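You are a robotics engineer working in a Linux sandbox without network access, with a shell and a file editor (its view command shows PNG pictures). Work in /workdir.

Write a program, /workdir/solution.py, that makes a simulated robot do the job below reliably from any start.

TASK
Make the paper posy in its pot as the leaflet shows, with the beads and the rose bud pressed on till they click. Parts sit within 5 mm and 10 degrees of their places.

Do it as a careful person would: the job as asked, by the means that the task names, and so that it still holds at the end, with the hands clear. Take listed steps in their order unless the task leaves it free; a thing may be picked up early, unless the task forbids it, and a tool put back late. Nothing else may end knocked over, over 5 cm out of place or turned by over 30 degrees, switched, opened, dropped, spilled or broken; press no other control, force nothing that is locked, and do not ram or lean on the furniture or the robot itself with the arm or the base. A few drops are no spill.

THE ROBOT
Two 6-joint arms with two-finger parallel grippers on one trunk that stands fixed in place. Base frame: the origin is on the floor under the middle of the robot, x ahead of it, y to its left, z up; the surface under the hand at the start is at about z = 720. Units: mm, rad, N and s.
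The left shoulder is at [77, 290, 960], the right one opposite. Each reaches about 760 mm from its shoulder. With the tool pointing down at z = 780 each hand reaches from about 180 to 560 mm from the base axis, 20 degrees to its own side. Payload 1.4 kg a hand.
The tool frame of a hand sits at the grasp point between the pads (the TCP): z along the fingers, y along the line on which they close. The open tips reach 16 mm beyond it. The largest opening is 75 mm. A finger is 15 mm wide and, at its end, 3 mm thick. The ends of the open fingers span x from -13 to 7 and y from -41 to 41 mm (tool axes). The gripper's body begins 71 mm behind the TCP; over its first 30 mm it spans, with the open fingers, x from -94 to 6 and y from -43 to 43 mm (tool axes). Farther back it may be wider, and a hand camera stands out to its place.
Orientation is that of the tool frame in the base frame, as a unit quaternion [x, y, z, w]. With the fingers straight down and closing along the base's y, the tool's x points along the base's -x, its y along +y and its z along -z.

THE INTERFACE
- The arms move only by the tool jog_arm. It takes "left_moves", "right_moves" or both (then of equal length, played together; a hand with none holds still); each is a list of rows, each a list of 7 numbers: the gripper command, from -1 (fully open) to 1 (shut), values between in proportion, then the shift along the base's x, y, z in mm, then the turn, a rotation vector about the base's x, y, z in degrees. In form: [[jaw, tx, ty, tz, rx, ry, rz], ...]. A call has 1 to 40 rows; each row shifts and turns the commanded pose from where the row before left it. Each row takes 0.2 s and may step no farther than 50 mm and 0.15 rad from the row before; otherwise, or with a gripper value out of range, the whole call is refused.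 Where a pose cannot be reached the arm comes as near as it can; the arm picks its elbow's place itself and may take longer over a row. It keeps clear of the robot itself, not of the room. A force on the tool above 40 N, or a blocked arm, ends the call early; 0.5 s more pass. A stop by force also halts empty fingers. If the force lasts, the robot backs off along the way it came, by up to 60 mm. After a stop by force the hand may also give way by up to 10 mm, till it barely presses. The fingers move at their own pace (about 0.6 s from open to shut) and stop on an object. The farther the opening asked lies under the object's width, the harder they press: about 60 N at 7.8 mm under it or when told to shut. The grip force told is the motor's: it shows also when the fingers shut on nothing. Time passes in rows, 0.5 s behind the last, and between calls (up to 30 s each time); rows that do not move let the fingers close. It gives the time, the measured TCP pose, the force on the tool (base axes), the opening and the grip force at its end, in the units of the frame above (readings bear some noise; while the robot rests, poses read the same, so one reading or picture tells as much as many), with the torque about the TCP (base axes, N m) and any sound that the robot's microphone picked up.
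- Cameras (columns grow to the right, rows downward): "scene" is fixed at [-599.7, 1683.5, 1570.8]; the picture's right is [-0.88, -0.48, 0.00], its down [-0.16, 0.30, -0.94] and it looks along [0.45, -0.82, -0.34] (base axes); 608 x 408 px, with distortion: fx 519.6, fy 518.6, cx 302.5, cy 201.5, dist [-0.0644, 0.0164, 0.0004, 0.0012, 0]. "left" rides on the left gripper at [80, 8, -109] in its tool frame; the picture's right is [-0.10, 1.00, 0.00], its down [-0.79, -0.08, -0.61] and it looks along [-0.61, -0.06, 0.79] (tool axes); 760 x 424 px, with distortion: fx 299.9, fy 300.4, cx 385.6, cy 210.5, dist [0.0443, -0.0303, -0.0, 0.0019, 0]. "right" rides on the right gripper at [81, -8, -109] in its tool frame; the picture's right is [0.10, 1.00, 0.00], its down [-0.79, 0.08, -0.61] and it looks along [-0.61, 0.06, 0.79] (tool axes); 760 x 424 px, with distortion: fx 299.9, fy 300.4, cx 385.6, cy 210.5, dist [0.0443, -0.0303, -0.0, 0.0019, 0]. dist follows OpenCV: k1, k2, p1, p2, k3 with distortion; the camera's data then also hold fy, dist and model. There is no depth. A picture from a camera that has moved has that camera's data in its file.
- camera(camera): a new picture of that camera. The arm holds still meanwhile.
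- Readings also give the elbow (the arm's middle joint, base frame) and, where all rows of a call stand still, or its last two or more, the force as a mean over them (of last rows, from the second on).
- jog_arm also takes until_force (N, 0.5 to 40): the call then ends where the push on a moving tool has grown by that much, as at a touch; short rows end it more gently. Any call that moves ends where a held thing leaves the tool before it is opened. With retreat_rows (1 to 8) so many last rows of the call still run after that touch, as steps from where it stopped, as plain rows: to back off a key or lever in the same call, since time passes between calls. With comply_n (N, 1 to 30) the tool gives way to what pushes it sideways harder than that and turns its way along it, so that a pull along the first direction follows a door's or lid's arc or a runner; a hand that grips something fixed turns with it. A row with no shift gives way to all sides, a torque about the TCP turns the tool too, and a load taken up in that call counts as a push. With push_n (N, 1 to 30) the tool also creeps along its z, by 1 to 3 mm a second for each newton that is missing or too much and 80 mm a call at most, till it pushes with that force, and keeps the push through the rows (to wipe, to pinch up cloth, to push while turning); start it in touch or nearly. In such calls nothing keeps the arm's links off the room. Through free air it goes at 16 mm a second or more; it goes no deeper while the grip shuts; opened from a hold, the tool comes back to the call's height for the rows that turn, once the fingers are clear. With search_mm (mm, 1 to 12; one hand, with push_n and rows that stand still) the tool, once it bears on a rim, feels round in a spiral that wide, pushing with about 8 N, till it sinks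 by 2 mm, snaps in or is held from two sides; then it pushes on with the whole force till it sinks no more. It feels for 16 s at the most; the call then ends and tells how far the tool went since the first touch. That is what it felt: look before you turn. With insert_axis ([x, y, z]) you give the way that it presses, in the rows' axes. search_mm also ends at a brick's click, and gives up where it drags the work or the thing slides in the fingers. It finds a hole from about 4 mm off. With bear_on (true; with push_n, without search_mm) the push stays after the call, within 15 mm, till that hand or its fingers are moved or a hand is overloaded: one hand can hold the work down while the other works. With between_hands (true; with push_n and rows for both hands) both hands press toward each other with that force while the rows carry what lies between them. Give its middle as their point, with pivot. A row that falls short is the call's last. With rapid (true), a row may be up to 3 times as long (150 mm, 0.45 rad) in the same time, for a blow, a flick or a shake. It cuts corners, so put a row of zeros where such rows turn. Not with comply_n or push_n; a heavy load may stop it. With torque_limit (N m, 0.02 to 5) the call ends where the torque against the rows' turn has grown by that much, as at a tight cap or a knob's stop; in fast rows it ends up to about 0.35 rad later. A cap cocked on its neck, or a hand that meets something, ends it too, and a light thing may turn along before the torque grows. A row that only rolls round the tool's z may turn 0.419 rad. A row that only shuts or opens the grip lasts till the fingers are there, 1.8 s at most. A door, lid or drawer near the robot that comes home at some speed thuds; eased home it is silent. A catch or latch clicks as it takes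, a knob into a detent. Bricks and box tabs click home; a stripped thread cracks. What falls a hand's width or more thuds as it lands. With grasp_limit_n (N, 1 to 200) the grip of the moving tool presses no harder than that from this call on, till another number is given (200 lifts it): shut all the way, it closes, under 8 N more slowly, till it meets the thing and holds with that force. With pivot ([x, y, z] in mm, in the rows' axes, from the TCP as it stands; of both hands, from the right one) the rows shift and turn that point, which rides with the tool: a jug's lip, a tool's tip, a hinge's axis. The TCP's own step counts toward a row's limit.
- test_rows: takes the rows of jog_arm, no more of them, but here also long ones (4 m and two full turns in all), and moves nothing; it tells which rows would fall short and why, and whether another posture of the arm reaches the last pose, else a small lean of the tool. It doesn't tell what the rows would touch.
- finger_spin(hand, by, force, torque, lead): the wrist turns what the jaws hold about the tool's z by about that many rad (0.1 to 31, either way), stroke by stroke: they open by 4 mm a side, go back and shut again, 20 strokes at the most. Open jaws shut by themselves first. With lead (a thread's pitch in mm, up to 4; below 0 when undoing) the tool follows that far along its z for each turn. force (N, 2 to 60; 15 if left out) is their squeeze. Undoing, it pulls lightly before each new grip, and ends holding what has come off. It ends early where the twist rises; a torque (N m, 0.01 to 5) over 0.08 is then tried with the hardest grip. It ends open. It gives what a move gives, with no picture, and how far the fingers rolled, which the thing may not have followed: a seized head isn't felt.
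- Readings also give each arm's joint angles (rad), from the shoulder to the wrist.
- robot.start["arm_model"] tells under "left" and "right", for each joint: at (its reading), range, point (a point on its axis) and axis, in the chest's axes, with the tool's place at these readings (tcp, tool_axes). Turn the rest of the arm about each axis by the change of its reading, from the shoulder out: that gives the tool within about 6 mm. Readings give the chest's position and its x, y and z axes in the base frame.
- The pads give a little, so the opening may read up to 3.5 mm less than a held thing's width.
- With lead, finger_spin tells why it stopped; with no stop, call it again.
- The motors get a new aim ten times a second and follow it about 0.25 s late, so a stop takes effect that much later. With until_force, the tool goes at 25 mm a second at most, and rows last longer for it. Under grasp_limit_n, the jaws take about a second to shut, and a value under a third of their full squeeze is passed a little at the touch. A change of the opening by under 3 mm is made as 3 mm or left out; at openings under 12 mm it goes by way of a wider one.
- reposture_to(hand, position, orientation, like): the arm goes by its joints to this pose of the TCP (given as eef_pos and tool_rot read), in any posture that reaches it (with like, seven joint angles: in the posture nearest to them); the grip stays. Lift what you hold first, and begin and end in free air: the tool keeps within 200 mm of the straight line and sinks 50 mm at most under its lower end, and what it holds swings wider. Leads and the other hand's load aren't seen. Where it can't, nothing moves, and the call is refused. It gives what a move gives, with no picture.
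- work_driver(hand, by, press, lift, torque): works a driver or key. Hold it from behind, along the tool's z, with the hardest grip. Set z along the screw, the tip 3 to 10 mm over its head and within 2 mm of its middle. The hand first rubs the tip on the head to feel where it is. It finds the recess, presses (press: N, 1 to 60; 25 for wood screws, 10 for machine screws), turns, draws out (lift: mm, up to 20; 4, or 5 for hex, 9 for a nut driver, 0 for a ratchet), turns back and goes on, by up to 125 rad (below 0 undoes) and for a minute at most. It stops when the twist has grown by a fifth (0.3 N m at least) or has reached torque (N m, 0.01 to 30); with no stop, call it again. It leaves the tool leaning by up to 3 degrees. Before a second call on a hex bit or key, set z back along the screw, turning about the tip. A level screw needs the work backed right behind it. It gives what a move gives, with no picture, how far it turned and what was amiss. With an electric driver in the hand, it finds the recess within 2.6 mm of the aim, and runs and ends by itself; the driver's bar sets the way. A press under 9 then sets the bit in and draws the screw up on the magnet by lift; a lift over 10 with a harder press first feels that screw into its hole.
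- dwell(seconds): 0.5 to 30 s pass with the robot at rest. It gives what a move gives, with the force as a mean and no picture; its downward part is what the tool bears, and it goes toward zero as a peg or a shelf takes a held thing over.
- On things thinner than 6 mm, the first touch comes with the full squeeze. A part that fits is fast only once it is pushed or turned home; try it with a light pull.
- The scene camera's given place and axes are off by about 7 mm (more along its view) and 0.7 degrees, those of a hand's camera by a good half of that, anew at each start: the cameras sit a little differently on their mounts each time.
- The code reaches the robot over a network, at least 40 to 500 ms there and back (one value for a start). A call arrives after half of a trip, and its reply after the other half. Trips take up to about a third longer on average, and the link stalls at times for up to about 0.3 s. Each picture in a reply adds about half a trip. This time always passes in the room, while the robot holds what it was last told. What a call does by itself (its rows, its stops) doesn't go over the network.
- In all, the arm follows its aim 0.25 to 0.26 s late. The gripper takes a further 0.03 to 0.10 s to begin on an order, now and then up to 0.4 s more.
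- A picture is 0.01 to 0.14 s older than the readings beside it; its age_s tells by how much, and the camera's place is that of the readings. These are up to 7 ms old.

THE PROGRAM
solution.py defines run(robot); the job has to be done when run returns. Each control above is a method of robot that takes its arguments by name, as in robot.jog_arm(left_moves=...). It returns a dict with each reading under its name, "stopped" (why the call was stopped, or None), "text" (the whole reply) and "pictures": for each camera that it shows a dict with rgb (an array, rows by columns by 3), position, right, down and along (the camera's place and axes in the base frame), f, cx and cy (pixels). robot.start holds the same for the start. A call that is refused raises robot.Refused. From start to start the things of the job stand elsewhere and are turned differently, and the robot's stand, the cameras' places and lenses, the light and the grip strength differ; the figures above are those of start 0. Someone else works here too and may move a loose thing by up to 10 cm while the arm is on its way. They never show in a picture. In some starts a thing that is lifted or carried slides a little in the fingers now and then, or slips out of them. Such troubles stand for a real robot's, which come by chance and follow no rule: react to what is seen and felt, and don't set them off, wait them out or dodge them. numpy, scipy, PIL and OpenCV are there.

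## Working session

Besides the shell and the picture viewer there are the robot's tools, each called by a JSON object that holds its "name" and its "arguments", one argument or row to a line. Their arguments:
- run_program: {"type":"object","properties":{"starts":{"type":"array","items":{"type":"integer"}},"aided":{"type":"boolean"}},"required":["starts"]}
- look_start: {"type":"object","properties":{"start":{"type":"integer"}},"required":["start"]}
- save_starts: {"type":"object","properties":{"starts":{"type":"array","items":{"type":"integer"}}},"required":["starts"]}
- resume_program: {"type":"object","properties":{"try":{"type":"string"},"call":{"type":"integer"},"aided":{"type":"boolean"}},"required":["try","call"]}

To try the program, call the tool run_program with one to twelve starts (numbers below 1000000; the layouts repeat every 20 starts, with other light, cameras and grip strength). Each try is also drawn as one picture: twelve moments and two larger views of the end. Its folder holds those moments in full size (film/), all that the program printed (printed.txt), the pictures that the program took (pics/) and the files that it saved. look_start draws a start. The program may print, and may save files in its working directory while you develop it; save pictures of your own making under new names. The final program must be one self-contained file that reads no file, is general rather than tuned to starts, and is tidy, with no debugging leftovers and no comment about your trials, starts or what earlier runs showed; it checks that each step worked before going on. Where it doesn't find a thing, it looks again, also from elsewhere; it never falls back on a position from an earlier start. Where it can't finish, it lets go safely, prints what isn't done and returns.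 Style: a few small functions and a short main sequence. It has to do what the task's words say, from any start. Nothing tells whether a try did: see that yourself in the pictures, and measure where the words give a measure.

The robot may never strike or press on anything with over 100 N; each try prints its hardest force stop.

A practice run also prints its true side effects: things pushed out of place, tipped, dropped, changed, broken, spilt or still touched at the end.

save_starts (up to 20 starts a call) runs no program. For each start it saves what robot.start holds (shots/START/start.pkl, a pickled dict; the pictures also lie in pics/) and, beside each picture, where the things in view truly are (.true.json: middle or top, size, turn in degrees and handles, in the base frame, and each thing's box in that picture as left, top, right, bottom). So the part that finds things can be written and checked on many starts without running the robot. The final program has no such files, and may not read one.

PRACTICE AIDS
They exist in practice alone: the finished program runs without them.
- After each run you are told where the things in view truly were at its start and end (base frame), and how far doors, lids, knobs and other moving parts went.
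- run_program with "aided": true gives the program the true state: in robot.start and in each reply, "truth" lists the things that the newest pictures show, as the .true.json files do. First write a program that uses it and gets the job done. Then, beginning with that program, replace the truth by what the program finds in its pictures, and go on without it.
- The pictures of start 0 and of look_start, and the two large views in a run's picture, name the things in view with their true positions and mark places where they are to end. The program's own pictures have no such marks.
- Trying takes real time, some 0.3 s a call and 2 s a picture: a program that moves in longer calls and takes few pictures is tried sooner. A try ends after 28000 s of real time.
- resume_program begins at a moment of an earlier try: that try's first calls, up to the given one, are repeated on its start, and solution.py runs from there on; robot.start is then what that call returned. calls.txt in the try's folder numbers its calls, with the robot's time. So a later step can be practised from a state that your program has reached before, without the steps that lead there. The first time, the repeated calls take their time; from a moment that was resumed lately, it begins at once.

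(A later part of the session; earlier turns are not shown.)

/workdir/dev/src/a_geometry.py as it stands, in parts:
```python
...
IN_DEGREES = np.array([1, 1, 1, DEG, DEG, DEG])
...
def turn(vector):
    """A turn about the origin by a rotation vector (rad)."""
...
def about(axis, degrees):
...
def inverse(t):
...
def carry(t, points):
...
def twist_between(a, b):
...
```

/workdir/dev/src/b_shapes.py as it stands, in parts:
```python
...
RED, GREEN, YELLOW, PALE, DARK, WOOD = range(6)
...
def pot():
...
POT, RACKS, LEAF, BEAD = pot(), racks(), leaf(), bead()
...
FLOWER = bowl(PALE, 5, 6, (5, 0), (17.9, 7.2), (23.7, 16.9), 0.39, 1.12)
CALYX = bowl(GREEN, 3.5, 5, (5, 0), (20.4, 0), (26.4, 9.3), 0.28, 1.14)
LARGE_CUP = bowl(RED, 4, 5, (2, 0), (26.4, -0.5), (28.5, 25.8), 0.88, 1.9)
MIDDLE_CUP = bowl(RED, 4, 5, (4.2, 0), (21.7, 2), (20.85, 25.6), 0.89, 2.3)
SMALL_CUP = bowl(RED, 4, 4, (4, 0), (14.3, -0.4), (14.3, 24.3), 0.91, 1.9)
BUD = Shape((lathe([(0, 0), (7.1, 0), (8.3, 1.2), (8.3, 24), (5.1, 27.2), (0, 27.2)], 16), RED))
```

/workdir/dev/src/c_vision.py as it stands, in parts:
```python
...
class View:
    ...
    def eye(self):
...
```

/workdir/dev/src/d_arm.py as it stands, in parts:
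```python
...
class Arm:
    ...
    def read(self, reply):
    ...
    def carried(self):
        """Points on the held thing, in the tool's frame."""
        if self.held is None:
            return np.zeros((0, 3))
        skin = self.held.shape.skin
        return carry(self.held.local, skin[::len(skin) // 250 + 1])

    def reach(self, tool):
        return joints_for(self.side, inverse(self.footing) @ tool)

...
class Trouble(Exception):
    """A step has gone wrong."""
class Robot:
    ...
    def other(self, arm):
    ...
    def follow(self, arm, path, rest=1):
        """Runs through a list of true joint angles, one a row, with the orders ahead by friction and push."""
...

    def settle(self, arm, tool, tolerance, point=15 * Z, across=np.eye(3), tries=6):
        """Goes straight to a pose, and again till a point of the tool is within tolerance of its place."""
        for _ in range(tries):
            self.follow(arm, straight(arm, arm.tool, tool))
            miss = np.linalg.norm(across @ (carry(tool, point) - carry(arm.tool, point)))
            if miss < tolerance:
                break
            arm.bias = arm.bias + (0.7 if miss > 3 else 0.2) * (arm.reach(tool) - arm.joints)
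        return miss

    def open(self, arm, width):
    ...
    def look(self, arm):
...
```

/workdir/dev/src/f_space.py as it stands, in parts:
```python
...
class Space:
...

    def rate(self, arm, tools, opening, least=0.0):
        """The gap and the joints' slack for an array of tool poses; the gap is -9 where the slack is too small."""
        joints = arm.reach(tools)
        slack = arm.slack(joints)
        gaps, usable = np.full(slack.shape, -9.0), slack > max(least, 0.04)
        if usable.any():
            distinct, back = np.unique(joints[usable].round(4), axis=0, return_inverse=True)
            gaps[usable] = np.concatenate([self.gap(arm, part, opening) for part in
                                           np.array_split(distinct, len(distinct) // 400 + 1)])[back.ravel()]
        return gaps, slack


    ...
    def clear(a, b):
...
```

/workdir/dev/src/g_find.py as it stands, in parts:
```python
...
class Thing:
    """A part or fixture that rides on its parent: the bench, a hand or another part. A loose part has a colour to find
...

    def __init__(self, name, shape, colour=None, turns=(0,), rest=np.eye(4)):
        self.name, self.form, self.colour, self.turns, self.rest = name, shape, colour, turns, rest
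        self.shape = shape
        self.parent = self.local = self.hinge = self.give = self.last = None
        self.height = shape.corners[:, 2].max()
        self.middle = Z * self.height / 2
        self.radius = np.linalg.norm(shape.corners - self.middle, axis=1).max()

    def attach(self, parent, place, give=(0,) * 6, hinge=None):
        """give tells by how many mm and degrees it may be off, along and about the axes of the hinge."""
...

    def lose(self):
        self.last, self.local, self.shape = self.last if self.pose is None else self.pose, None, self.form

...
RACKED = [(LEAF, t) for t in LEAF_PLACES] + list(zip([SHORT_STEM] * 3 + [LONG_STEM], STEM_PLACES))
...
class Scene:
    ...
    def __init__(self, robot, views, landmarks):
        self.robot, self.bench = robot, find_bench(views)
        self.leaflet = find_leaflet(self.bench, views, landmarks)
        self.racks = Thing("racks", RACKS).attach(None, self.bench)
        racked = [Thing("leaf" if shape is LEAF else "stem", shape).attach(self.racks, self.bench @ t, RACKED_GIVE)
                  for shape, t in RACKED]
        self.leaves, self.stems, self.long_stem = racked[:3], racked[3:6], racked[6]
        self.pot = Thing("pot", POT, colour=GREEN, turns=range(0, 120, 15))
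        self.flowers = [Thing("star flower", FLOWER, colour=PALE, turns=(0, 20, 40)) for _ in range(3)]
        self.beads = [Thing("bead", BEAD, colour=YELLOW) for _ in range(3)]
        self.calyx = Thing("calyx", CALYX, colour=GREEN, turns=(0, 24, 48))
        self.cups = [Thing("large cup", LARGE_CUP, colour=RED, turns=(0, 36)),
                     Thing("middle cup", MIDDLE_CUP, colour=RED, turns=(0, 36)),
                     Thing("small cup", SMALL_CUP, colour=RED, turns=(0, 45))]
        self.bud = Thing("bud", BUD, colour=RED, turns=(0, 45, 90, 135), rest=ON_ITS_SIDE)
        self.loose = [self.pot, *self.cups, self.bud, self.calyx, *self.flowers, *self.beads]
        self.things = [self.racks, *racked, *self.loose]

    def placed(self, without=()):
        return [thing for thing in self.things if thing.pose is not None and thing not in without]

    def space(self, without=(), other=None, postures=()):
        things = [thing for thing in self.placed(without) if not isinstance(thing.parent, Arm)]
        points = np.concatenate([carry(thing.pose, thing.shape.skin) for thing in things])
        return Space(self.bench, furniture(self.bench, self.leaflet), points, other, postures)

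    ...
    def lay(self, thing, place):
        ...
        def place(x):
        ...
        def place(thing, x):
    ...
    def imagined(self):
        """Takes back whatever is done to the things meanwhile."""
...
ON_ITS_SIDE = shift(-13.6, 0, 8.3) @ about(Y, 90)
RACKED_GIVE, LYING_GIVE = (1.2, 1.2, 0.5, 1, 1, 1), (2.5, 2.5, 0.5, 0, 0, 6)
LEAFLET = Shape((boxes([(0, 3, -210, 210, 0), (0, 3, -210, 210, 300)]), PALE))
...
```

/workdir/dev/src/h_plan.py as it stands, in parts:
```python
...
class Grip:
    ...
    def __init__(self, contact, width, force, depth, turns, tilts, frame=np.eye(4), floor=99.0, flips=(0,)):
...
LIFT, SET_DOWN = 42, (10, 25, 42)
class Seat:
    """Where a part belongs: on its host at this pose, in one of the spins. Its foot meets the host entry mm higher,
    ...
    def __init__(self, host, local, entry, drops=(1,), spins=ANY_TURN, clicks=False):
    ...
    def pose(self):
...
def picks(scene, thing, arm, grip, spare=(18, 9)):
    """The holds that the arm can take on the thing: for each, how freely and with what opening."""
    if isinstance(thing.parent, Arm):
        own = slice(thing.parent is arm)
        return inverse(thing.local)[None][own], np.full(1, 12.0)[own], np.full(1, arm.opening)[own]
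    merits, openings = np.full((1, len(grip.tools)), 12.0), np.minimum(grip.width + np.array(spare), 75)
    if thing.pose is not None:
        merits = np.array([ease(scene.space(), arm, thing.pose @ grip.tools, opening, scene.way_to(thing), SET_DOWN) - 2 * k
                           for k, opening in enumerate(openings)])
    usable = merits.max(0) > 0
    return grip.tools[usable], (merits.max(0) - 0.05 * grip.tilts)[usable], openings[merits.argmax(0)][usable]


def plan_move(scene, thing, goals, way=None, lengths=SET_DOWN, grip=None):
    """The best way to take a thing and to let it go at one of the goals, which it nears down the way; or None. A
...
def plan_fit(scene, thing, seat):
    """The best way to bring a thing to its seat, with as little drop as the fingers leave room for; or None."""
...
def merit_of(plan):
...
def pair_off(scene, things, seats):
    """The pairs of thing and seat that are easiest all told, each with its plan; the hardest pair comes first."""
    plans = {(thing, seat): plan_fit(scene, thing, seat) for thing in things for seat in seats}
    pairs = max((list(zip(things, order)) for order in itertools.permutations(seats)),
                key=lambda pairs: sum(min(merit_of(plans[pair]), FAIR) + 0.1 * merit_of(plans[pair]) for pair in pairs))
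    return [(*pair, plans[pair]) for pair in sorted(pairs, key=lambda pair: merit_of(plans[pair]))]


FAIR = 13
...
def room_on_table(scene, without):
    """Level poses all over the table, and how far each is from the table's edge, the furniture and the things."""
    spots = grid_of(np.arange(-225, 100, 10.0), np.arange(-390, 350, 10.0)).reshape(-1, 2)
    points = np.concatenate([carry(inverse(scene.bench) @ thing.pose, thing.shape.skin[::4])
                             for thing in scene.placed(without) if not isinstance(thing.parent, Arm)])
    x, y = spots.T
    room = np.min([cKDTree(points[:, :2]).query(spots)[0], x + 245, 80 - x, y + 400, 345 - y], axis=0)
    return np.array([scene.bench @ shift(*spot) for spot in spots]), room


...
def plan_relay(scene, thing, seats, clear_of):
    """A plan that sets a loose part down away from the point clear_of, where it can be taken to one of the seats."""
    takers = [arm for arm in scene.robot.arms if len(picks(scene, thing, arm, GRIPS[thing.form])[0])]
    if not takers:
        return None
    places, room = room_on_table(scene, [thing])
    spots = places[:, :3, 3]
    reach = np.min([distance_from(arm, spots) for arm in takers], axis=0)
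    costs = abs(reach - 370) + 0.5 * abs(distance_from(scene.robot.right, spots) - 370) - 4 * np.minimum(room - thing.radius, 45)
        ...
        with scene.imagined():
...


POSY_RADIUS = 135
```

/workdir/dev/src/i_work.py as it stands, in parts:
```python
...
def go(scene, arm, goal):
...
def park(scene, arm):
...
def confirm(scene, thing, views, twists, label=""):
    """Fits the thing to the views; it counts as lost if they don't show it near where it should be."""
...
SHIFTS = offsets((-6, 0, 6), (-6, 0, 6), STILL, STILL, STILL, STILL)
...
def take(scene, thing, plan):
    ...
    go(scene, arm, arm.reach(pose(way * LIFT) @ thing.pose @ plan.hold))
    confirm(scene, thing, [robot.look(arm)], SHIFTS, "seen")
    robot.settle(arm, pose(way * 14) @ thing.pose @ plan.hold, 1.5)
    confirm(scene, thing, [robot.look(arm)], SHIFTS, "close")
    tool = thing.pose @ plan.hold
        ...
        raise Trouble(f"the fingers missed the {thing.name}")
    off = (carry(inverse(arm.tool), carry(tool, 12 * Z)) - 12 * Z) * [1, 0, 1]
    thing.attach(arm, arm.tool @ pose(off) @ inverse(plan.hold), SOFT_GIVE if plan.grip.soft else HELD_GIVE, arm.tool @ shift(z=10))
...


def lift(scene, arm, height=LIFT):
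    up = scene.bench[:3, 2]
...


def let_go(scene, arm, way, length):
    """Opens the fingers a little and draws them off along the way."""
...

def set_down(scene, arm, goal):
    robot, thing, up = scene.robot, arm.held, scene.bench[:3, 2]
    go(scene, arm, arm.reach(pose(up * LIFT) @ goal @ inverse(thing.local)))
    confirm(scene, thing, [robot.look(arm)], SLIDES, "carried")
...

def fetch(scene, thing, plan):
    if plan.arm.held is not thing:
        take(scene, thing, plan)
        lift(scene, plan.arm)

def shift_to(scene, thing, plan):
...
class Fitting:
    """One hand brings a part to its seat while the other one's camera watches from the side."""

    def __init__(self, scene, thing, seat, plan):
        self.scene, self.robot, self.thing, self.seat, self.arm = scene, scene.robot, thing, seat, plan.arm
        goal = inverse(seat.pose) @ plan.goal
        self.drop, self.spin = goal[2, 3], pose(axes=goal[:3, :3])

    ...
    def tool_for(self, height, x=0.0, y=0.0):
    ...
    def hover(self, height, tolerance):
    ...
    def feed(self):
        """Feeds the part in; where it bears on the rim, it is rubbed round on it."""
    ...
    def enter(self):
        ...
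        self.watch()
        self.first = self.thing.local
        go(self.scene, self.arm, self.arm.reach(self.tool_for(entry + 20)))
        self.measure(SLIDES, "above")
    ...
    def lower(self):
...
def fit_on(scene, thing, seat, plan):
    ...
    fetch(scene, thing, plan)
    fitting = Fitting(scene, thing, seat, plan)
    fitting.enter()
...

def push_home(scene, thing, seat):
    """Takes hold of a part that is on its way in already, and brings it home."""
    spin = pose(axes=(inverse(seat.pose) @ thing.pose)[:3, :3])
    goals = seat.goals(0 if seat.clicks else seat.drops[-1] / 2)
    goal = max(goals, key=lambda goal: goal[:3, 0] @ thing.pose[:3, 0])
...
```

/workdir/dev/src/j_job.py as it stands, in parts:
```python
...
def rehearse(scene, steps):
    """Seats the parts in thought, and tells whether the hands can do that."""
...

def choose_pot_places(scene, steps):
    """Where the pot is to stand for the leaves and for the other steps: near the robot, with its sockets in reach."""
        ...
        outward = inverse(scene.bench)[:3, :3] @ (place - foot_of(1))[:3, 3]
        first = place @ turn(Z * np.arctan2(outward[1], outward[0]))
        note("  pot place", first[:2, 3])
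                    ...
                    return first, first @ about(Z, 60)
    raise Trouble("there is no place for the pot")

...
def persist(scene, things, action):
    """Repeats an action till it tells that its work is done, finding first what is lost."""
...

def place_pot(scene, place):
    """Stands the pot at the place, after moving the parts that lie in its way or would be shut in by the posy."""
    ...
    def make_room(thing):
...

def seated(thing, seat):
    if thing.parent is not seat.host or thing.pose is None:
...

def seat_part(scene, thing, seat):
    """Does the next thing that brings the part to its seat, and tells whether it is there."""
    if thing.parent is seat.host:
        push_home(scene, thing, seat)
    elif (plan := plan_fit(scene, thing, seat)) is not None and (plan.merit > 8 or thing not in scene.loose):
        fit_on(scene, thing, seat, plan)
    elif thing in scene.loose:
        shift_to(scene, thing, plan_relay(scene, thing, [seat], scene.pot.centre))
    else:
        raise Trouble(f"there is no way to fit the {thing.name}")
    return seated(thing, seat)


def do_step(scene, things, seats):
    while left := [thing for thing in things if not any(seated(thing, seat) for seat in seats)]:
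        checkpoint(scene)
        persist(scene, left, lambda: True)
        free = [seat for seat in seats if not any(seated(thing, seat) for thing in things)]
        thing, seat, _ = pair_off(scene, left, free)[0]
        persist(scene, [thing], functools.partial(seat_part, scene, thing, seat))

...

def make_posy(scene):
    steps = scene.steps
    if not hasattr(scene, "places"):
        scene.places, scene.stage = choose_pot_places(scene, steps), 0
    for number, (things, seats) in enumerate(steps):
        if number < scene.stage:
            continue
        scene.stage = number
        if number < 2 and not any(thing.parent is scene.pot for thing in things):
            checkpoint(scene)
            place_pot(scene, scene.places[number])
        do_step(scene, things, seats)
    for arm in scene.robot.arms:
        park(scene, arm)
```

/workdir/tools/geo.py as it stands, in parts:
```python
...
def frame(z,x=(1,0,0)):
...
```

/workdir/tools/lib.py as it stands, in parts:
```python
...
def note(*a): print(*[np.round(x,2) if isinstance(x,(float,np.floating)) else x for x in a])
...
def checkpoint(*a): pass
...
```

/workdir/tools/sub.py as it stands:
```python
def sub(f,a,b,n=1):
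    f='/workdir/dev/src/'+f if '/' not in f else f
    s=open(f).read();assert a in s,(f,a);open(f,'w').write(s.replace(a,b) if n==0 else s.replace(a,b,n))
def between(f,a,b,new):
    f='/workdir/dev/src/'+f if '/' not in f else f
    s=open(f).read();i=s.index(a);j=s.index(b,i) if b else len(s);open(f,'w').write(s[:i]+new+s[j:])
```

```bash
cd /workdir && python3 - <<'E'
exec(open('/workdir/tools/sub.py').read())
between('d_arm.py','''        """Points on the held thing, in''','    def reach(','''        """Points on the held thing and on what rides on it, in the tool's frame."""
        if self.held is None:
            return np.zeros((0, 3))
        skin = np.concatenate([carry(thing.pose, thing.shape.skin) for thing in self.held.family()])
        return carry(inverse(self.tool), skin[::len(skin) // 400 + 1])

''')
sub('d_arm.py','''tries=6):''','''tries=8):''')
sub('d_arm.py','''        for _ in range(tries):
            self.follow(arm, straight''','''        for attempt in range(tries):
            self.follow(arm, straight''')
sub('d_arm.py',"if miss < tolerance:","if miss < tolerance * (1 + 0.15 * attempt):")
sub('f_space.py',"def rate(self, arm, tools, opening, least=0.0):","def rate(self, arm, tools, opening):")
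sub('f_space.py',"slack > max(least, 0.04)","slack > 0.06")
sub('g_find.py',"def __init__(self, name, shape, colour=None, turns=(0,), rest=np.eye(4)):","def __init__(self, things, name, shape, colour=None, turns=(0,), rest=np.eye(4)):\n        things.append(self)")
sub('g_find.py',"        self.shape = shape\n","        self.shape, self.things = shape, things\n")
sub('g_find.py','''    def lose(self):''','''    def family(self):
        """The thing and all that rides on it."""
        return [self, *[rider for thing in self.things if thing.parent is self and thing.local is not None for rider in thing.family()]]

    def lose(self):''')
between('g_find.py','        self.racks = Thing(','    def placed(','''        self.things = []
        new = functools.partial(Thing, self.things)
        self.racks = new("racks", RACKS).attach(None, self.bench)
        racked = [new("leaf" if shape is LEAF else "stem", shape).attach(self.racks, self.bench @ t, RACKED_GIVE)
                  for shape, t in RACKED]
        self.leaves, self.stems, self.long_stem = racked[:3], racked[3:6], racked[6]
        self.pot = new("pot", POT, GREEN, range(0, 120, 15))
        self.cups = [new("large cup", LARGE_CUP, RED, (0, 36)), new("middle cup", MIDDLE_CUP, RED, (0, 36)),
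                     new("small cup", SMALL_CUP, RED, (0, 45))]
        self.bud = new("bud", BUD, RED, (0, 45, 90, 135), ON_ITS_SIDE)
        self.calyx = new("calyx", CALYX, GREEN, (0, 24, 48))
        self.flowers = [new("star flower", FLOWER, PALE, (0, 20, 40)) for _ in range(3)]
        self.beads = [new("bead", BEAD, YELLOW) for _ in range(3)]
        self.loose = self.things[self.things.index(self.pot):]

''')
sub('g_find.py','''        things = [thing for thing in self.placed(without) if not isinstance(thing.parent, Arm)]
        points = np.concatenate([carry(thing.pose, thing.shape.skin) for thing in things])
''','''        points = np.concatenate([carry(thing.pose, thing.shape.skin) for thing in self.standing(without)])
''')
sub('g_find.py','''    def space(self''','''    def standing(self, without=()):
        """The things that are in no hand, apart from these and what rides on them."""
        held = [arm.held for arm in self.robot.arms if arm.held is not None]
        return self.placed([rider for thing in (*without, *held) for rider in thing.family()])

    def space(self''')
sub('g_find.py',"RACKED_GIVE, LYING_GIVE = (1.2, 1.2, 0.5, 1, 1, 1)","RACKED_GIVE, LYING_GIVE = (0.8, 0.8, 0.4, 0.25, 0.25, 0.2)")
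sub('h_plan.py',"for thing in scene.placed(without) if not isinstance(thing.parent, Arm)])","for thing in scene.standing(without)])")
sub('h_plan.py','''    if isinstance(thing.parent, Arm):
        own = slice(thing.parent is arm)
        return''','''    if arm.held is not None or isinstance(thing.parent, Arm) and thing.pose is not None:
        own = slice(int(arm.held is thing))
        return''')
sub('h_plan.py',"inverse(thing.local)[None][own]","(inverse(thing.pose) @ arm.tool if arm.held is thing else arm.tool)[None][own]")
sub('h_plan.py',"the hardest pair comes first","the easiest pair comes first")
sub('h_plan.py',"key=lambda pair: merit_of(plans[pair]))]","key=lambda pair: -merit_of(plans[pair]))]")
sub('i_work.py','''    confirm(scene, thing, [robot.look(arm)], SHIFTS, "seen")''','''    twists = SHIFTS if thing in scene.loose else SHIFTS[:1]
    confirm(scene, thing, [robot.look(arm)], twists, "seen")''')
sub('i_work.py','''SHIFTS, "close")''','''twists, "close")''')
sub('i_work.py','''    off = (carry''','''    thing.last = thing.pose
    off = (carry''')
sub('i_work.py','''def set_down(scene, arm, goal):''','''def set_down(scene, arm, goal, height):''')
sub('i_work.py','''arm.reach(pose(up * LIFT) @ goal @''','''arm.reach(pose(up * height) @ goal @''')
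sub('i_work.py','''def fetch(scene, thing, plan):''','''def fetch(scene, thing, plan, height=LIFT):''')
sub('i_work.py','''        lift(scene, plan.arm)''','''        lift(scene, plan.arm, height)''')
sub('i_work.py','''def lift(scene, arm, height=LIFT):''','''def lift(scene, arm, height):''')
sub('i_work.py','''    fetch(scene, thing, plan)
    set_down(scene, plan.arm, plan.goal)''','''    height = 16 if np.linalg.norm((plan.goal - thing.pose)[:3, 3]) < 25 else LIFT
    fetch(scene, thing, plan, height)
    set_down(scene, plan.arm, plan.goal, height)''')
sub('i_work.py','''    def __init__(self, scene, thing, seat, plan):
        self.scene, self.robot, self.thing, self.seat, self.arm = scene, scene.robot, thing, seat, plan.arm
        goal = inverse(seat.pose) @ plan.goal
''','''    def __init__(self, scene, arm, seat, goal):
        self.scene, self.robot, self.thing, self.seat, self.arm = scene, scene.robot, arm.held, seat, arm
        self.first = arm.held.local
        goal = inverse(seat.pose) @ goal
''')
sub('i_work.py',"        self.first = self.thing.local\n","")
sub('i_work.py',"Fitting(scene, thing, seat, plan)","Fitting(scene, plan.arm, seat, plan.goal)",0)
sub('i_work.py',"    spin = pose(axes=(inverse(seat.pose) @ thing.pose)[:3, :3])\n","")
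sub('i_work.py','''def push_home(''','''def put_back(scene, arm):
    """Stands a held leaf or stem in its rack again, by feel."""
    thing, seat = arm.held, Seat(scene.racks, inverse(scene.bench) @ arm.held.last, 21)
    fitting = Fitting(scene, arm, seat, seat.goals(1)[0])
    note("===== put back", thing.name)
    park(scene, scene.robot.other(arm))
    go(scene, arm, arm.reach(fitting.tool_for(LIFT)))
    for _ in range(5):
        fitting.hover(seat.entry + 2, 0.5)
        fitting.feed()
        if fitting.height < seat.entry - 3:
            fitting.lower()
            thing.attach(scene.racks, seat.pose, RACKED_GIVE)
            return let_go(scene, arm, fitting.axis, LIFT + 15)
    raise Trouble(f"the {thing.name} doesn't go back into its rack")


def push_home(''')
between('j_job.py','def choose_pot_places','    places, room','''def choose_pot_place(scene, steps):
    """Where the pot is to stand: near the robot, with a round socket facing the right arm."""
''')
between('j_job.py','        first = place @ turn','    raise Trouble("there is no place for the pot")','''        place = place @ turn(Z * np.arctan2(outward[1], outward[0])) @ about(Z, 60)
        note("  pot place", place[:2, 3])
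        with scene.imagined():
            for thing in scene.loose:
                thing.lose()
            scene.lay(scene.pot, place)
            for leaf, seat in zip(*steps[0]):
                leaf.attach(scene.pot, seat.pose)
            if rehearse(scene, steps[1:4]):
                return place
''')
between('j_job.py','def place_pot(','def seated(','''def make_room(scene, thing):
    """Moves a part that lies where the posy is to stand or would be shut in by it; tells whether it is clear."""
    spot = scene.pot_place[:3, 3]
    if np.linalg.norm((thing.centre - spot)[:2]) > POSY_RADIUS - 20 and thing.parent is scene.racks:
        return True
    shift_to(scene, thing, plan_relay(scene, thing, (), spot))
    return False


def pot_stands_right(scene):
    twists = [twist_between(scene.pot.pose, scene.pot_place @ about(Z, angle)) / IN_DEGREES for angle in (0, 120, 240)]
    return min(map(np.linalg.norm, twists)) < 15 and scene.pot.parent is scene.racks


def turn_pot(scene, thing, seat):
    """Stands the pot at its place, turned so that the part can be brought to this seat."""
    goals = []
    for angle in (0, 120, 240):
        with scene.imagined():
            scene.lay(scene.pot, scene.pot_place @ about(Z, angle))
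            goals.append((merit_of(plan_fit(scene, thing, seat)), scene.pot.pose))
    best = max(merit for merit, _ in goals)
    plan = plan_move(scene, scene.pot, np.array([goal for merit, goal in goals if merit > min(best - 1, FAIR)]))
    if plan is None and isinstance(thing.parent, Arm):
        put_back(scene, thing.parent)
    else:
        shift_to(scene, scene.pot, plan)


''')
between('j_job.py','def seat_part(','def do_step(','''def seat_part(scene, thing, seat):
    """Does the next thing that brings the part to its seat, and tells whether it is there."""
    if thing.parent is seat.host:
        push_home(scene, thing, seat)
        return seated(thing, seat)
    plan = plan_fit(scene, thing, seat)
    if thing in scene.leaves and (merit_of(plan) < FAIR or not pot_stands_right(scene)):
        turn_pot(scene, thing, seat)
    elif thing in scene.loose and merit_of(plan) < 8:
        shift_to(scene, thing, plan_relay(scene, thing, [seat], scene.pot.centre))
    elif plan is not None:
        fit_on(scene, thing, seat, plan)
    elif isinstance(thing.parent, Arm):
        put_back(scene, thing.parent)
    else:
        turn_pot(scene, thing, seat)
    return seated(thing, seat)


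''')
between('j_job.py','def make_posy(',None,'''def make_posy(scene):
    steps = scene.steps
    if not hasattr(scene, "pot_place"):
        scene.pot_place = choose_pot_place(scene, steps)
        checkpoint(scene)
    if not any(leaf.parent is scene.pot for leaf in scene.leaves):
        for thing in scene.loose[1:]:
            persist(scene, [thing], functools.partial(make_room, scene, thing))
    for things, seats in steps:
        do_step(scene, things, seats)
    for arm in scene.robot.arms:
        park(scene, arm)
''')
E
tools/build.sh
```

```text
(no output)
```

{"name": "run_program", "arguments": {
  "starts": [0,1]
}}

```text
start 0: the program ran to its end; ended at 719 s after 360 calls; force stops 0; side effects: py stem2 is still touched; picture: runs/017_start0/film.png
truly, at the start (base frame, mm): posy pot middle [518.0, -77.0, 763.0], turned 86.0 degrees; paper leaf middle [489.0, -257.0, 782.0], turned 0.0 degrees; paper leaf middle [489.0, -323.0, 782.0], turned 0.0 degrees; paper leaf middle [489.0, -389.0, 782.0], turned 0.0 degrees; short stem middle [490.0, 152.0, 770.0], turned -90.0 degrees; star flower middle [358.0, -331.0, 728.0], turned 110.0 degrees; short stem middle [490.0, 102.0, 770.0], turned -90.0 degrees; star flower middle [328.0, -483.0, 728.0], turned 117.0 degrees; short stem middle [490.0, 52.0, 770.0], turned -90.0 degrees; star flower middle [477.0, -464.0, 728.0], turned 164.0 degrees; long stem middle [490.0, 2.0, 791.0], turned -90.0 degrees; rose calyx middle [613.0, 180.0, 725.0], turned 120.0 degrees; large petal cup middle [365.0, -86.0, 733.0], turned -58.0 degrees; middle petal cup middle [346.0, 134.0, 733.0], turned -97.0 degrees; small petal cup middle [524.0, -186.0, 732.0], turned 71.0 degrees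; yellow bead middle [382.0, -198.0, 727.0], turned 45.0 degrees
truly, at the end (base frame, mm): posy pot middle [376.0, -64.0, 763.0], turned 7.0 degrees; paper leaf middle [431.0, -22.0, 821.0], turned -143.0 degrees; paper leaf middle [313.0, -38.0, 821.0], turned 157.0 degrees; paper leaf middle [384.0, -132.0, 821.0], turned -83.0 degrees; short stem middle [345.0, -87.0, 823.0], turned 155.0 degrees; star flower middle [358.0, -331.0, 728.0], turned 110.0 degrees; short stem middle [372.0, -25.0, 823.0], turned 70.0 degrees; star flower middle [328.0, -483.0, 728.0], turned 117.0 degrees; short stem middle [493.0, 54.0, 863.0], turned -77.0 degrees; long stem middle [490.0, 2.0, 791.0], turned -90.0 degrees; rose calyx middle [613.0, 180.0, 725.0], turned 120.0 degrees; large petal cup middle [403.0, -265.0, 733.0], turned 24.0 degrees; middle petal cup middle [346.0, 134.0, 733.0], turned -97.0 degrees; small petal cup middle [524.0, -186.0, 732.0], turned 71.0 degrees; yellow bead middle [382.0, -198.0, 727.0], turned 45.0 degrees; yellow bead middle [335.0, -175.0, 727.0], turned -151.0 degrees
  r = _umath_linalg.det(a, signature=signature)

start 1: the program ran to its end; ended at 1012 s after 578 calls; force stops 0; side effects: py star1 is still touched; picture: runs/017_start1/film.png
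truly, at the start (base frame, mm): posy pot middle [503.0, -161.0, 763.0], turned -106.0 degrees; paper leaf middle [489.0, -257.0, 782.0], turned 0.0 degrees; paper leaf middle [489.0, -323.0, 782.0], turned 0.0 degrees; paper leaf middle [489.0, -389.0, 782.0], turned 0.0 degrees; short stem middle [490.0, 152.0, 770.0], turned -90.0 degrees; star flower middle [582.0, -470.0, 728.0], turned 18.0 degrees; short stem middle [490.0, 102.0, 770.0], turned -90.0 degrees; star flower middle [413.0, -474.0, 728.0], turned -55.0 degrees; short stem middle [490.0, 52.0, 770.0], turned -90.0 degrees; star flower middle [322.0, -341.0, 728.0], turned 169.0 degrees; long stem middle [490.0, 2.0, 791.0], turned -90.0 degrees; rose calyx middle [311.0, -73.0, 725.0], turned 13.0 degrees; large petal cup middle [349.0, 65.0, 733.0], turned -153.0 degrees; middle petal cup middle [303.0, 167.0, 733.0], turned -138.0 degrees; small petal cup middle [430.0, -260.0, 732.0], turned 157.0 degrees; yellow bead middle [321.0, -169.0, 727.0], turned 144.0 degrees
truly, at the end (base frame, mm): posy pot middle [387.0, -73.0, 763.0], turned 127.0 degrees; paper leaf middle [443.0, -33.0, 821.0], turned -143.0 degrees; paper leaf middle [323.0, -48.0, 821.0], turned 157.0 degrees; paper leaf middle [394.0, -142.0, 821.0], turned -83.0 degrees; short stem middle [355.0, -97.0, 823.0], turned 176.0 degrees; star flower middle [438.0, -94.0, 859.0], turned 93.0 degrees; short stem middle [382.0, -35.0, 823.0], turned 44.0 degrees; star flower middle [453.0, 29.0, 831.0], turned -93.0 degrees; short stem middle [422.0, -88.0, 823.0], turned -93.0 degrees; star flower middle [341.0, -107.0, 858.0], turned 98.0 degrees; long stem middle [490.0, 2.0, 791.0], turned -90.0 degrees; rose calyx middle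 [406.0, -381.0, 725.0], turned 1.0 degrees; large petal cup middle [349.0, 65.0, 733.0], turned -153.0 degrees; middle petal cup middle [303.0, 167.0, 733.0], turned -138.0 degrees; small petal cup middle [430.0, -260.0, 732.0], turned 157.0 degrees; yellow bead middle [321.0, -169.0, 727.0], turned 144.0 degrees
```

```bash
cd /workdir; sed -n '/===== fit/,$p' runs/017_start0/log.txt | grep -v "seen\|close\|lifted\|carried\|watch\|hover" | cut -c1-150 | sed 's/ pot \[[^]]*\]//'
```

```text
[15] 251 ===== fit leaf right 18.56 tilt 0.0 drop 1.0
[17] 267 gripped 0.54 1.6 [ 0.1  -0.2  -3.14]
[18] 285 above [0.47 0.45] [ 0.58  0.25 20.53] lean 0.51 in hand [ 0.22  0.24 -0.13  0.25  0.28 -0.22]
[19] 293 near [0.46 0.45] [1.29 1.24 2.32] lean 0.58 in hand [-0.21 -0.18  0.27  0.49 -0.05  0.57]
 300   advanced [ 0.79 -0.87 -2.49] [-0.5 -0.5  1.5]
 301   advanced [ 0.59 -0.42 -4.09] [ 0.6 -1.   1.3]
 301 fed [0.46 0.45] [ 0.67 -0.3  -3.93] lean 0.15 in hand [-0.46 -0.21  0.16  0.48 -0.25  0.97]
[21] 304 down [1.07 0.04 0.22] [-2.3  0.   1.1]
 310 released [0.45 0.55] [ -0.57  -0.08 -22.58] lean 3.27 in hand 
[22] 312 ##### checkpoint call 148 real 262 cpu 35
 312 ===== fit leaf right 18.56 tilt 0.0 drop 1.0
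[24] 334 gripped 0.63 1.6 [-0.39 -0.22 -2.14]
[25] 357 above [0.46 0.47] [-0.25 -1.09 20.23] lean 0.28 in hand [-0.33  0.03 -0.57  0.03 -0.4   0.46]
[26] 361 near [0.45 0.48] [ 0.08 -0.07  2.13] lean 0.19 in hand [-0.53 -0.03 -0.13  0.08 -0.41  0.69]
 366   advanced [ 1.07 -0.42 -2.86] [-1.  -0.6  1.4]
 368   advanced [ 0.39 -0.6  -5.65] [-0.9  1.6 -0.5]
 368 fed [0.44 0.51] [ 0.4  -0.48 -5.26] lean 0.17 in hand [-0.59 -0.03 -0.37  0.12 -0.47  0.74]
[28] 371 down [-0.   -0.23  1.06] [-0.2  1.3 -0.6]
 376 released [0.47 0.58] [ -0.56   0.35 -21.29] lean 3.72 in hand 
[29] 378 ##### checkpoint call 180 real 331 cpu 40
 378 ===== move pot right 17.71 [370.7  -59.83]
[31] 402 gripped 1.06 10.8 [ 0.26 -0.09 -1.06]
[33] 422 set down pot 0.51 [ 0.32 -0.64  0.77 -0.   -0.   -0.01]
[34] 422 ===== fit leaf right 18.56 tilt 0.0 drop 1.0
[36] 440 gripped 0.79 1.2 [ 0.22  0.44 -0.86]
[37] 459 above [0.45 0.44] [ 0.08  0.48 19.7 ] lean 0.77 in hand [-0.2  -0.07  0.12  0.44 -0.12  0.54]
[38] 467 near [0.46 0.44] [-0.12  0.31  3.36] lean 0.21 in hand [-0.37  0.09  0.14  0.33 -0.01  0.72]
 473   advanced [ 0.26  0.7  -2.31] [-0.7  0.7  1. ]
 474   advanced [-0.08  1.19 -3.75] [-0.9 -1.5 -0.7]
 474 fed [0.46 0.47] [ 0.22  0.36 -4.04] lean 0.25 in hand [ 0.1  -0.01  0.41  0.28 -0.    0.88]
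[40] 477 down [0.26 0.17 2.07] [-0.1 -1.2  0.4]
 483 released [0.46 0.53] [ -0.7    0.2  -22.43] lean 3.55 in hand 
[41] 485 ##### checkpoint call 238 real 430 cpu 47
 485 ===== fit stem left 18.56 tilt 0.0 drop 1.0
[43] 509 gripped 0.86 2.5 [ 0.23 -0.19  0.14]
[45] 531 above [0.45 0.69] [ 3.27  1.16 20.96] lean 0.67 in hand [ 0.61 -0.14 -1.19  0.06  0.71  0.56]
[46] 537 near [0.45 0.64] [0.1  0.57 3.4 ] lean 0.07 in hand [ 0.44 -0.01 -1.23  0.02  0.72  0.59]
 543   advanced [ 1.28 -0.42 -1.06] [-0.1  1.2  1. ]
 547   rubbed [ 0.35  0.66 -5.58] [ 1.7 -1.9 -0.6]
 549   advanced [ 0.14 -0.06 -7.79] [0.8 0.3 0.3]
 550   advanced [-0.    0.01 -9.49] [-0.4  1.9  0.9]
 550 fed [0.45 0.65] [ 0.42  0.06 -9.48] lean 0.18 in hand [ 0.48  0.   -1.32 -0.05  0.72  0.54]
[48] 553 down [0.5  0.41 1.68] [-0.7  0.   0. ]
 557 released [0.45 0.61] [ -0.42  -0.04 -22.04] lean 2.34 in hand 
[49] 559 ##### checkpoint call 276 real 504 cpu 56
 559 ===== fit stem left 17.16 tilt 20.0 drop 1.0
[51] 586 gripped 1.08 2.5 [1.74 0.33 0.99]
[53] 606 above [0.42 0.71] [-3.43 -0.71 23.09] lean 1.13 in hand [ 0.84  0.24 -0.77  0.12  0.98  0.66]
[54] 617 near [0.42 0.58] [ 0.34 -0.23  2.26] lean 0.35 in hand [ 0.57  0.18 -0.66  0.3   0.57  1.11]
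 626   advanced [ 0.43  0.02 -3.65] [ 0.2 -1.9  1.1]
 627   advanced [ 0.08 -0.15 -8.6 ] [ 1.4 -3.7  0.8]
 627 fed [0.44 0.56] [ 0.38  0.05 -8.98] lean 0.19 in hand [ 0.55  0.31 -0.2   0.32  0.81  1.49]
[56] 630 down [0.29 0.39 0.11] [ 0.8 -3.6  0.6]
 634 released [0.43 0.45] [  0.13   0.4  -21.95] lean 1.93 in hand 
[57] 636 ##### checkpoint call 320 real 576 cpu 63
 636 ===== fit stem right 16.6 tilt 28.0 drop 1.0
[59] 671 gripped 1.23 12.1 [-0.42 -0.29 -1.09]
 671 TROUBLE the fingers missed the stem
 678 ===== fit stem right 16.6 tilt 28.0 drop 1.0
[61] 695 gripped 0.88 2.8 [ 1.51 -0.06  0.12]
[62] 700 TROUBLE there is no place to look from
 709 ===== fit stem right 18.72 tilt 27.65 drop 1.0
 710 TROUBLE there is no place to look from
 719 ===== put back stem
 719 Traceback (most recent call last):
  File "solution.py", line 2062, in run
    make_posy(scene)
    ~~~~~~~~~^^^^^^^
  File "solution.py", line 1983, in make_posy
    do_step(scene, things, seats)
    ~~~~~~~^^^^^^^^^^^^^^^^^^^^^^
  File "solution.py", line 1961, in do_step
    persist(scene, [thing], functools.partial(seat_part, scene, thing, seat))
    ~~~~~~~^^^^^^^^^^^^^^^^^^^^^^^^^^^^^^^^^^^^^^^^^^^^^^^^^^^^^^^^^^^^^^^^^^
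  File "solution.py", line 1888, in persist
    if action():
       ~~~~~~^^
  File "solution.py", line 1949, in seat_part
    put_back(scene, thing.parent)
    ~~~~~~~~^^^^^^^^^^^^^^^^^^^^^
  File "solution.py", line 1779, in put_back
    go(scene, arm, arm.reach(fitting.tool_for(LIFT)))
    ~~^^^^^^^^^^^^^^^^^^^^^^^^^^^^^^^^^^^^^^^^^^^^^^^
  File "solution.py", line 1469, in go
    path = route(scene.space(other=scene.robot.other(arm)), arm, goal) if arm.slack(goal) > 0 else None
           ~~~~~^^^^^^^^^^^^^^^^^^^^^^^^^^^^^^^^^^^^^^^^^^^^^^^^^^^^^^
  File "solution.py", line 926, in route
    if clear(*ends):
       ~~~~~^^^^^^^
  File "solution.py", line 921, in clear
    fine = sweep(arm, [a, b], 9.0)
  File "solution.py", line 876, in sweep
    moves = np.array([twist_between(s, t) for s, t in zip(tools, tools[1:])])
                      ~~~~~~~~~~~~~^^^^^^
  File "solution.py", line 65, in twist_between
    return np.r_[b[:3, 3] - a[:3, 3], Rotation.from_matrix(b[:3, :3] @ a[:3, :3].T).as_rotvec()]
                                      ~~~~~~~~~~~~~~~~~~~~^^^^^^^^^^^^^^^^^^^^^^^^^
  File "scipy/spatial/transform/_rotation.pyx", line 1159, in scipy.spatial.transform._rotation.Rotation.from_matrix
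    u, s, vh = gufunc(a, signature=signature)
               ~~~~~~^^^^^^^^^^^^^^^^^^^^^^^^
    raise LinAlgError("SVD did not converge")
numpy.linalg.LinAlgError: SVD did not converge

 719 real time 639.25 cpu 71.43 MB 342
```

```bash
cd /workdir && sed -n '/===== fit star/,$p' runs/017_start1/log.txt | cut -c1-170 | sed 's/ pot \[[^]]*\]//' | head -90
```

```text
 701 ===== fit star flower right 18.56 tilt 0.0 drop 1.5
 715 seen star flower 0.61 [-0.36 -0.45  0.26  0.01  0.    0.32]
[72] 720 close star flower 0.62 [-0.02  0.31  0.38 -0.   -0.   -0.2 ]
[73] 726 gripped 0.53 37.2 [-1.51  0.13 -1.51]
 728 lifted 37.2
 728 lifted star flower 0.3 [-0.1   0.39 -0.15  0.12 -0.58 -0.11]
[74] 737 watch pot 0.45 [-0.18  0.79  0.01  0.01  0.    0.24]
[75] 741 above [0.49 0.55 0.35] [ 2.36 -0.45 17.34] lean 1.7 in hand [-0.08  0.02  0.94 -0.83 -1.62 -0.52]
[76] 746 near [0.48 0.54 0.36] [ 0.39 -0.4   2.58] lean 0.85 in hand [ 0.14  0.02  0.79 -0.3  -1.16 -0.25]
[77] 751   hover 0.35
 752   advanced [ 0.86 -0.02 -2.76] [ 0.1 -1.3  1. ]
 754   advanced [ 0.9   0.19 -6.24] [-0.2  0.7 -0.7]
 754 fed [0.46 0.55 0.16] [ 0.26 -0.05 -6.24] lean 4.63 in hand [ 0.93  0.13  1.02 -3.86  1.85 -3.09]
[78] 757 down [-0.04 -0.05  1.18] [-1.3 -1.9 -0.4]
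 761 released [0.47 0.51 0.39] [  0.17   0.25 -13.94] lean 0.79 in hand 
[79] 762 ##### checkpoint call 437 real 709 cpu 85
 762 ===== fit star flower right 16.11 tilt 35.0 drop 1.5
 777 seen star flower 0.58 [0.33 0.01 0.09 0.02 0.   0.7 ]
[80] 779 close star flower 0.48 [ 0.02  0.53 -0.03 -0.   -0.   -0.02]
[81] 791 gripped 1.35 38.0 [ 0.92 -0.97  0.67]
 793 lifted 38.0
 793 lifted star flower 0.32 [ 0.26  0.21  0.1  -0.09  0.35 -0.48]
[82] 801 watch pot 0.45 [-0.36  0.39 -0.24 -0.   -0.   -0.05]
[83] 807 above [0.46 0.65 0.33] [ 2.47 -0.94 15.14] lean 1.21 in hand [-0.57  0.24  1.94 -0.48  0.54 -0.61]
[84] 811 near [0.45 0.66 0.38] [-0.59  0.21  1.56] lean 0.52 in hand [-0.74  0.45  1.58 -0.41  0.52 -0.8 ]
[85] 817   hover 0.5
 819   advanced [ 0.55 -0.08 -2.61] [1.5 0.  0.7]
 821   advanced [ 1.01 -1.36 -6.81] [-1.   0.6 -1.7]
 821 fed [0.44 0.54 0.26] [ 2.9  -1.24 -8.78] lean 6.04 in hand [-1.54 -1.62  4.56  9.22 -0.85  3.98]
[86] 826 near [0.45 0.68 0.29] [-0.35 -0.68  3.18] lean 3.96 in hand [-0.76 -0.92  2.73  5.81  1.64  2.77]
[87] 832   hover 0.29
 834   advanced [-0.28  0.36 -4.28] [0.8 0.2 0. ]
 835   advanced [ 0.02 -0.42 -7.71] [-0.5 -0.5  0.3]
 835 fed [0.44 0.63 0.27] [-0.53 -0.24 -7.32] lean 1.43 in hand [-0.2   0.05  2.37  3.41  3.01  0.1 ]
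[88] 839 down [ 0.85 -0.26  0.22] [ 2.6 -0.3 -0.4]
 842 released [0.45 0.52 0.48] [  0.83   0.2  -13.92] lean 0.16 in hand 
[89] 843 ##### checkpoint call 489 real 797 cpu 97
 843 ===== fit star flower right 16.11 tilt 35.0 drop 1.5
 855 seen star flower 0.45 [ 0.31  0.59  0.1  -0.01 -0.   -0.48]
[90] 858 close star flower 0.33 [0.24 0.51 0.1  0.01 0.   0.26]
[91] 867 gripped 0.88 37.6 [ 0.72 -0.91  1.02]
 870 lifted 37.6
 870 lifted star flower 0.26 [ 1.28  5.92  7.09 10.61 -4.64 -3.87]
[92] 881 watch pot 0.41 [ 1.43  2.32 -0.56  0.02  0.    0.82]
[93] 889 above [0.48 0.42 0.18] [ 4.73 -0.44 21.17] lean 7.39 in hand [-0.81  1.87 -0.82 -3.87  0.41  6.3 ]
[94] 898 near [0.46 0.38 0.16] [ 0.48 -7.42  0.11] lean 3.33 in hand [-1.13  2.33  5.19 -4.    2.53  4.14]
[95] 906   hover 0.67
 907   advanced [-0.65 -0.46 -1.04] [-1.2  0.6  2.3]
 910   HEARD stopped in row 4 (right hand): the held thing left the tool; the commanded pose is now the measured one ['heard: thud', 'stopped in row 4 (right hand): the h
 910 TROUBLE the right arm was stopped: stopped in row 4 (right hand): the held thing left the tool; the commanded pose is now the measured one
 939 star flower [418.   4.] 0.39
[96] 939 ===== fit star flower right 10.19 tilt 25.0 drop 1.5
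 949 seen star flower 0.44 [-2.24 -2.85  0.08 -0.   -0.   -0.06]
[97] 955 close star flower 0.46 [-0.58  0.03  0.04 -0.   -0.   -0.01]
[98] 964 gripped 0.75 38.8 [ 0.14  0.23 -1.92]
 966 lifted 38.8
 966 lifted star flower 0.13 [-0.98  1.13  0.75  1.71  0.77 -0.82]
[99] 966 TROUBLE the star flower isn't where it should be
 973 ===== fit star flower right 15.92 tilt 26.89 drop 1.5
 974 TROUBLE there is no place to look from
 980 ===== fit star flower right 15.92 tilt 26.89 drop 1.5
 981 TROUBLE there is no place to look from
 987 ===== fit star flower right 15.92 tilt 26.89 drop 1.5
 988 TROUBLE there is no place to look from
 994 ===== fit star flower right 15.92 tilt 26.89 drop 1.5
 995 TROUBLE there is no place to look from
1000 ===== fit star flower right 15.92 tilt 26.89 drop 1.5
1001 TROUBLE there is no place to look from
1004 ===== fit star flower right 15.92 tilt 26.89 drop 1.5
1005 TROUBLE there is no place to look from
1008 ===== fit star flower right 15.92 tilt 26.89 drop 1.5
1009 TROUBLE there is no place to look from
1012 Traceback (most recent call last):
  File "solution.py", line 2062, in run
    make_posy(scene)
    ~~~~~~~~~^^^^^^^
  File "solution.py", line 1983, in make_posy
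    do_step(scene, things, seats)
    ~~~~~~~^^^^^^^^^^^^^^^^^^^^^^
  File "solution.py", line 1961, in do_step
    persist(scene, [thing], functools.partial(seat_part, scene, thing, seat))
    ~~~~~~~^^^^^^^^^^^^^^^^^^^^^^^^^^^^^^^^^^^^^^^^^^^^^^^^^^^^^^^^^^^^^^^^^^
  File "solution.py", line 1894, in persist
    raise Trouble(f"the {things[0].name} isn't done after {TRIES} tries")
<run_path>.Trouble: the star flower isn't done after 9 tries

1012 real time 984.65 cpu 113.2 MB 374
```

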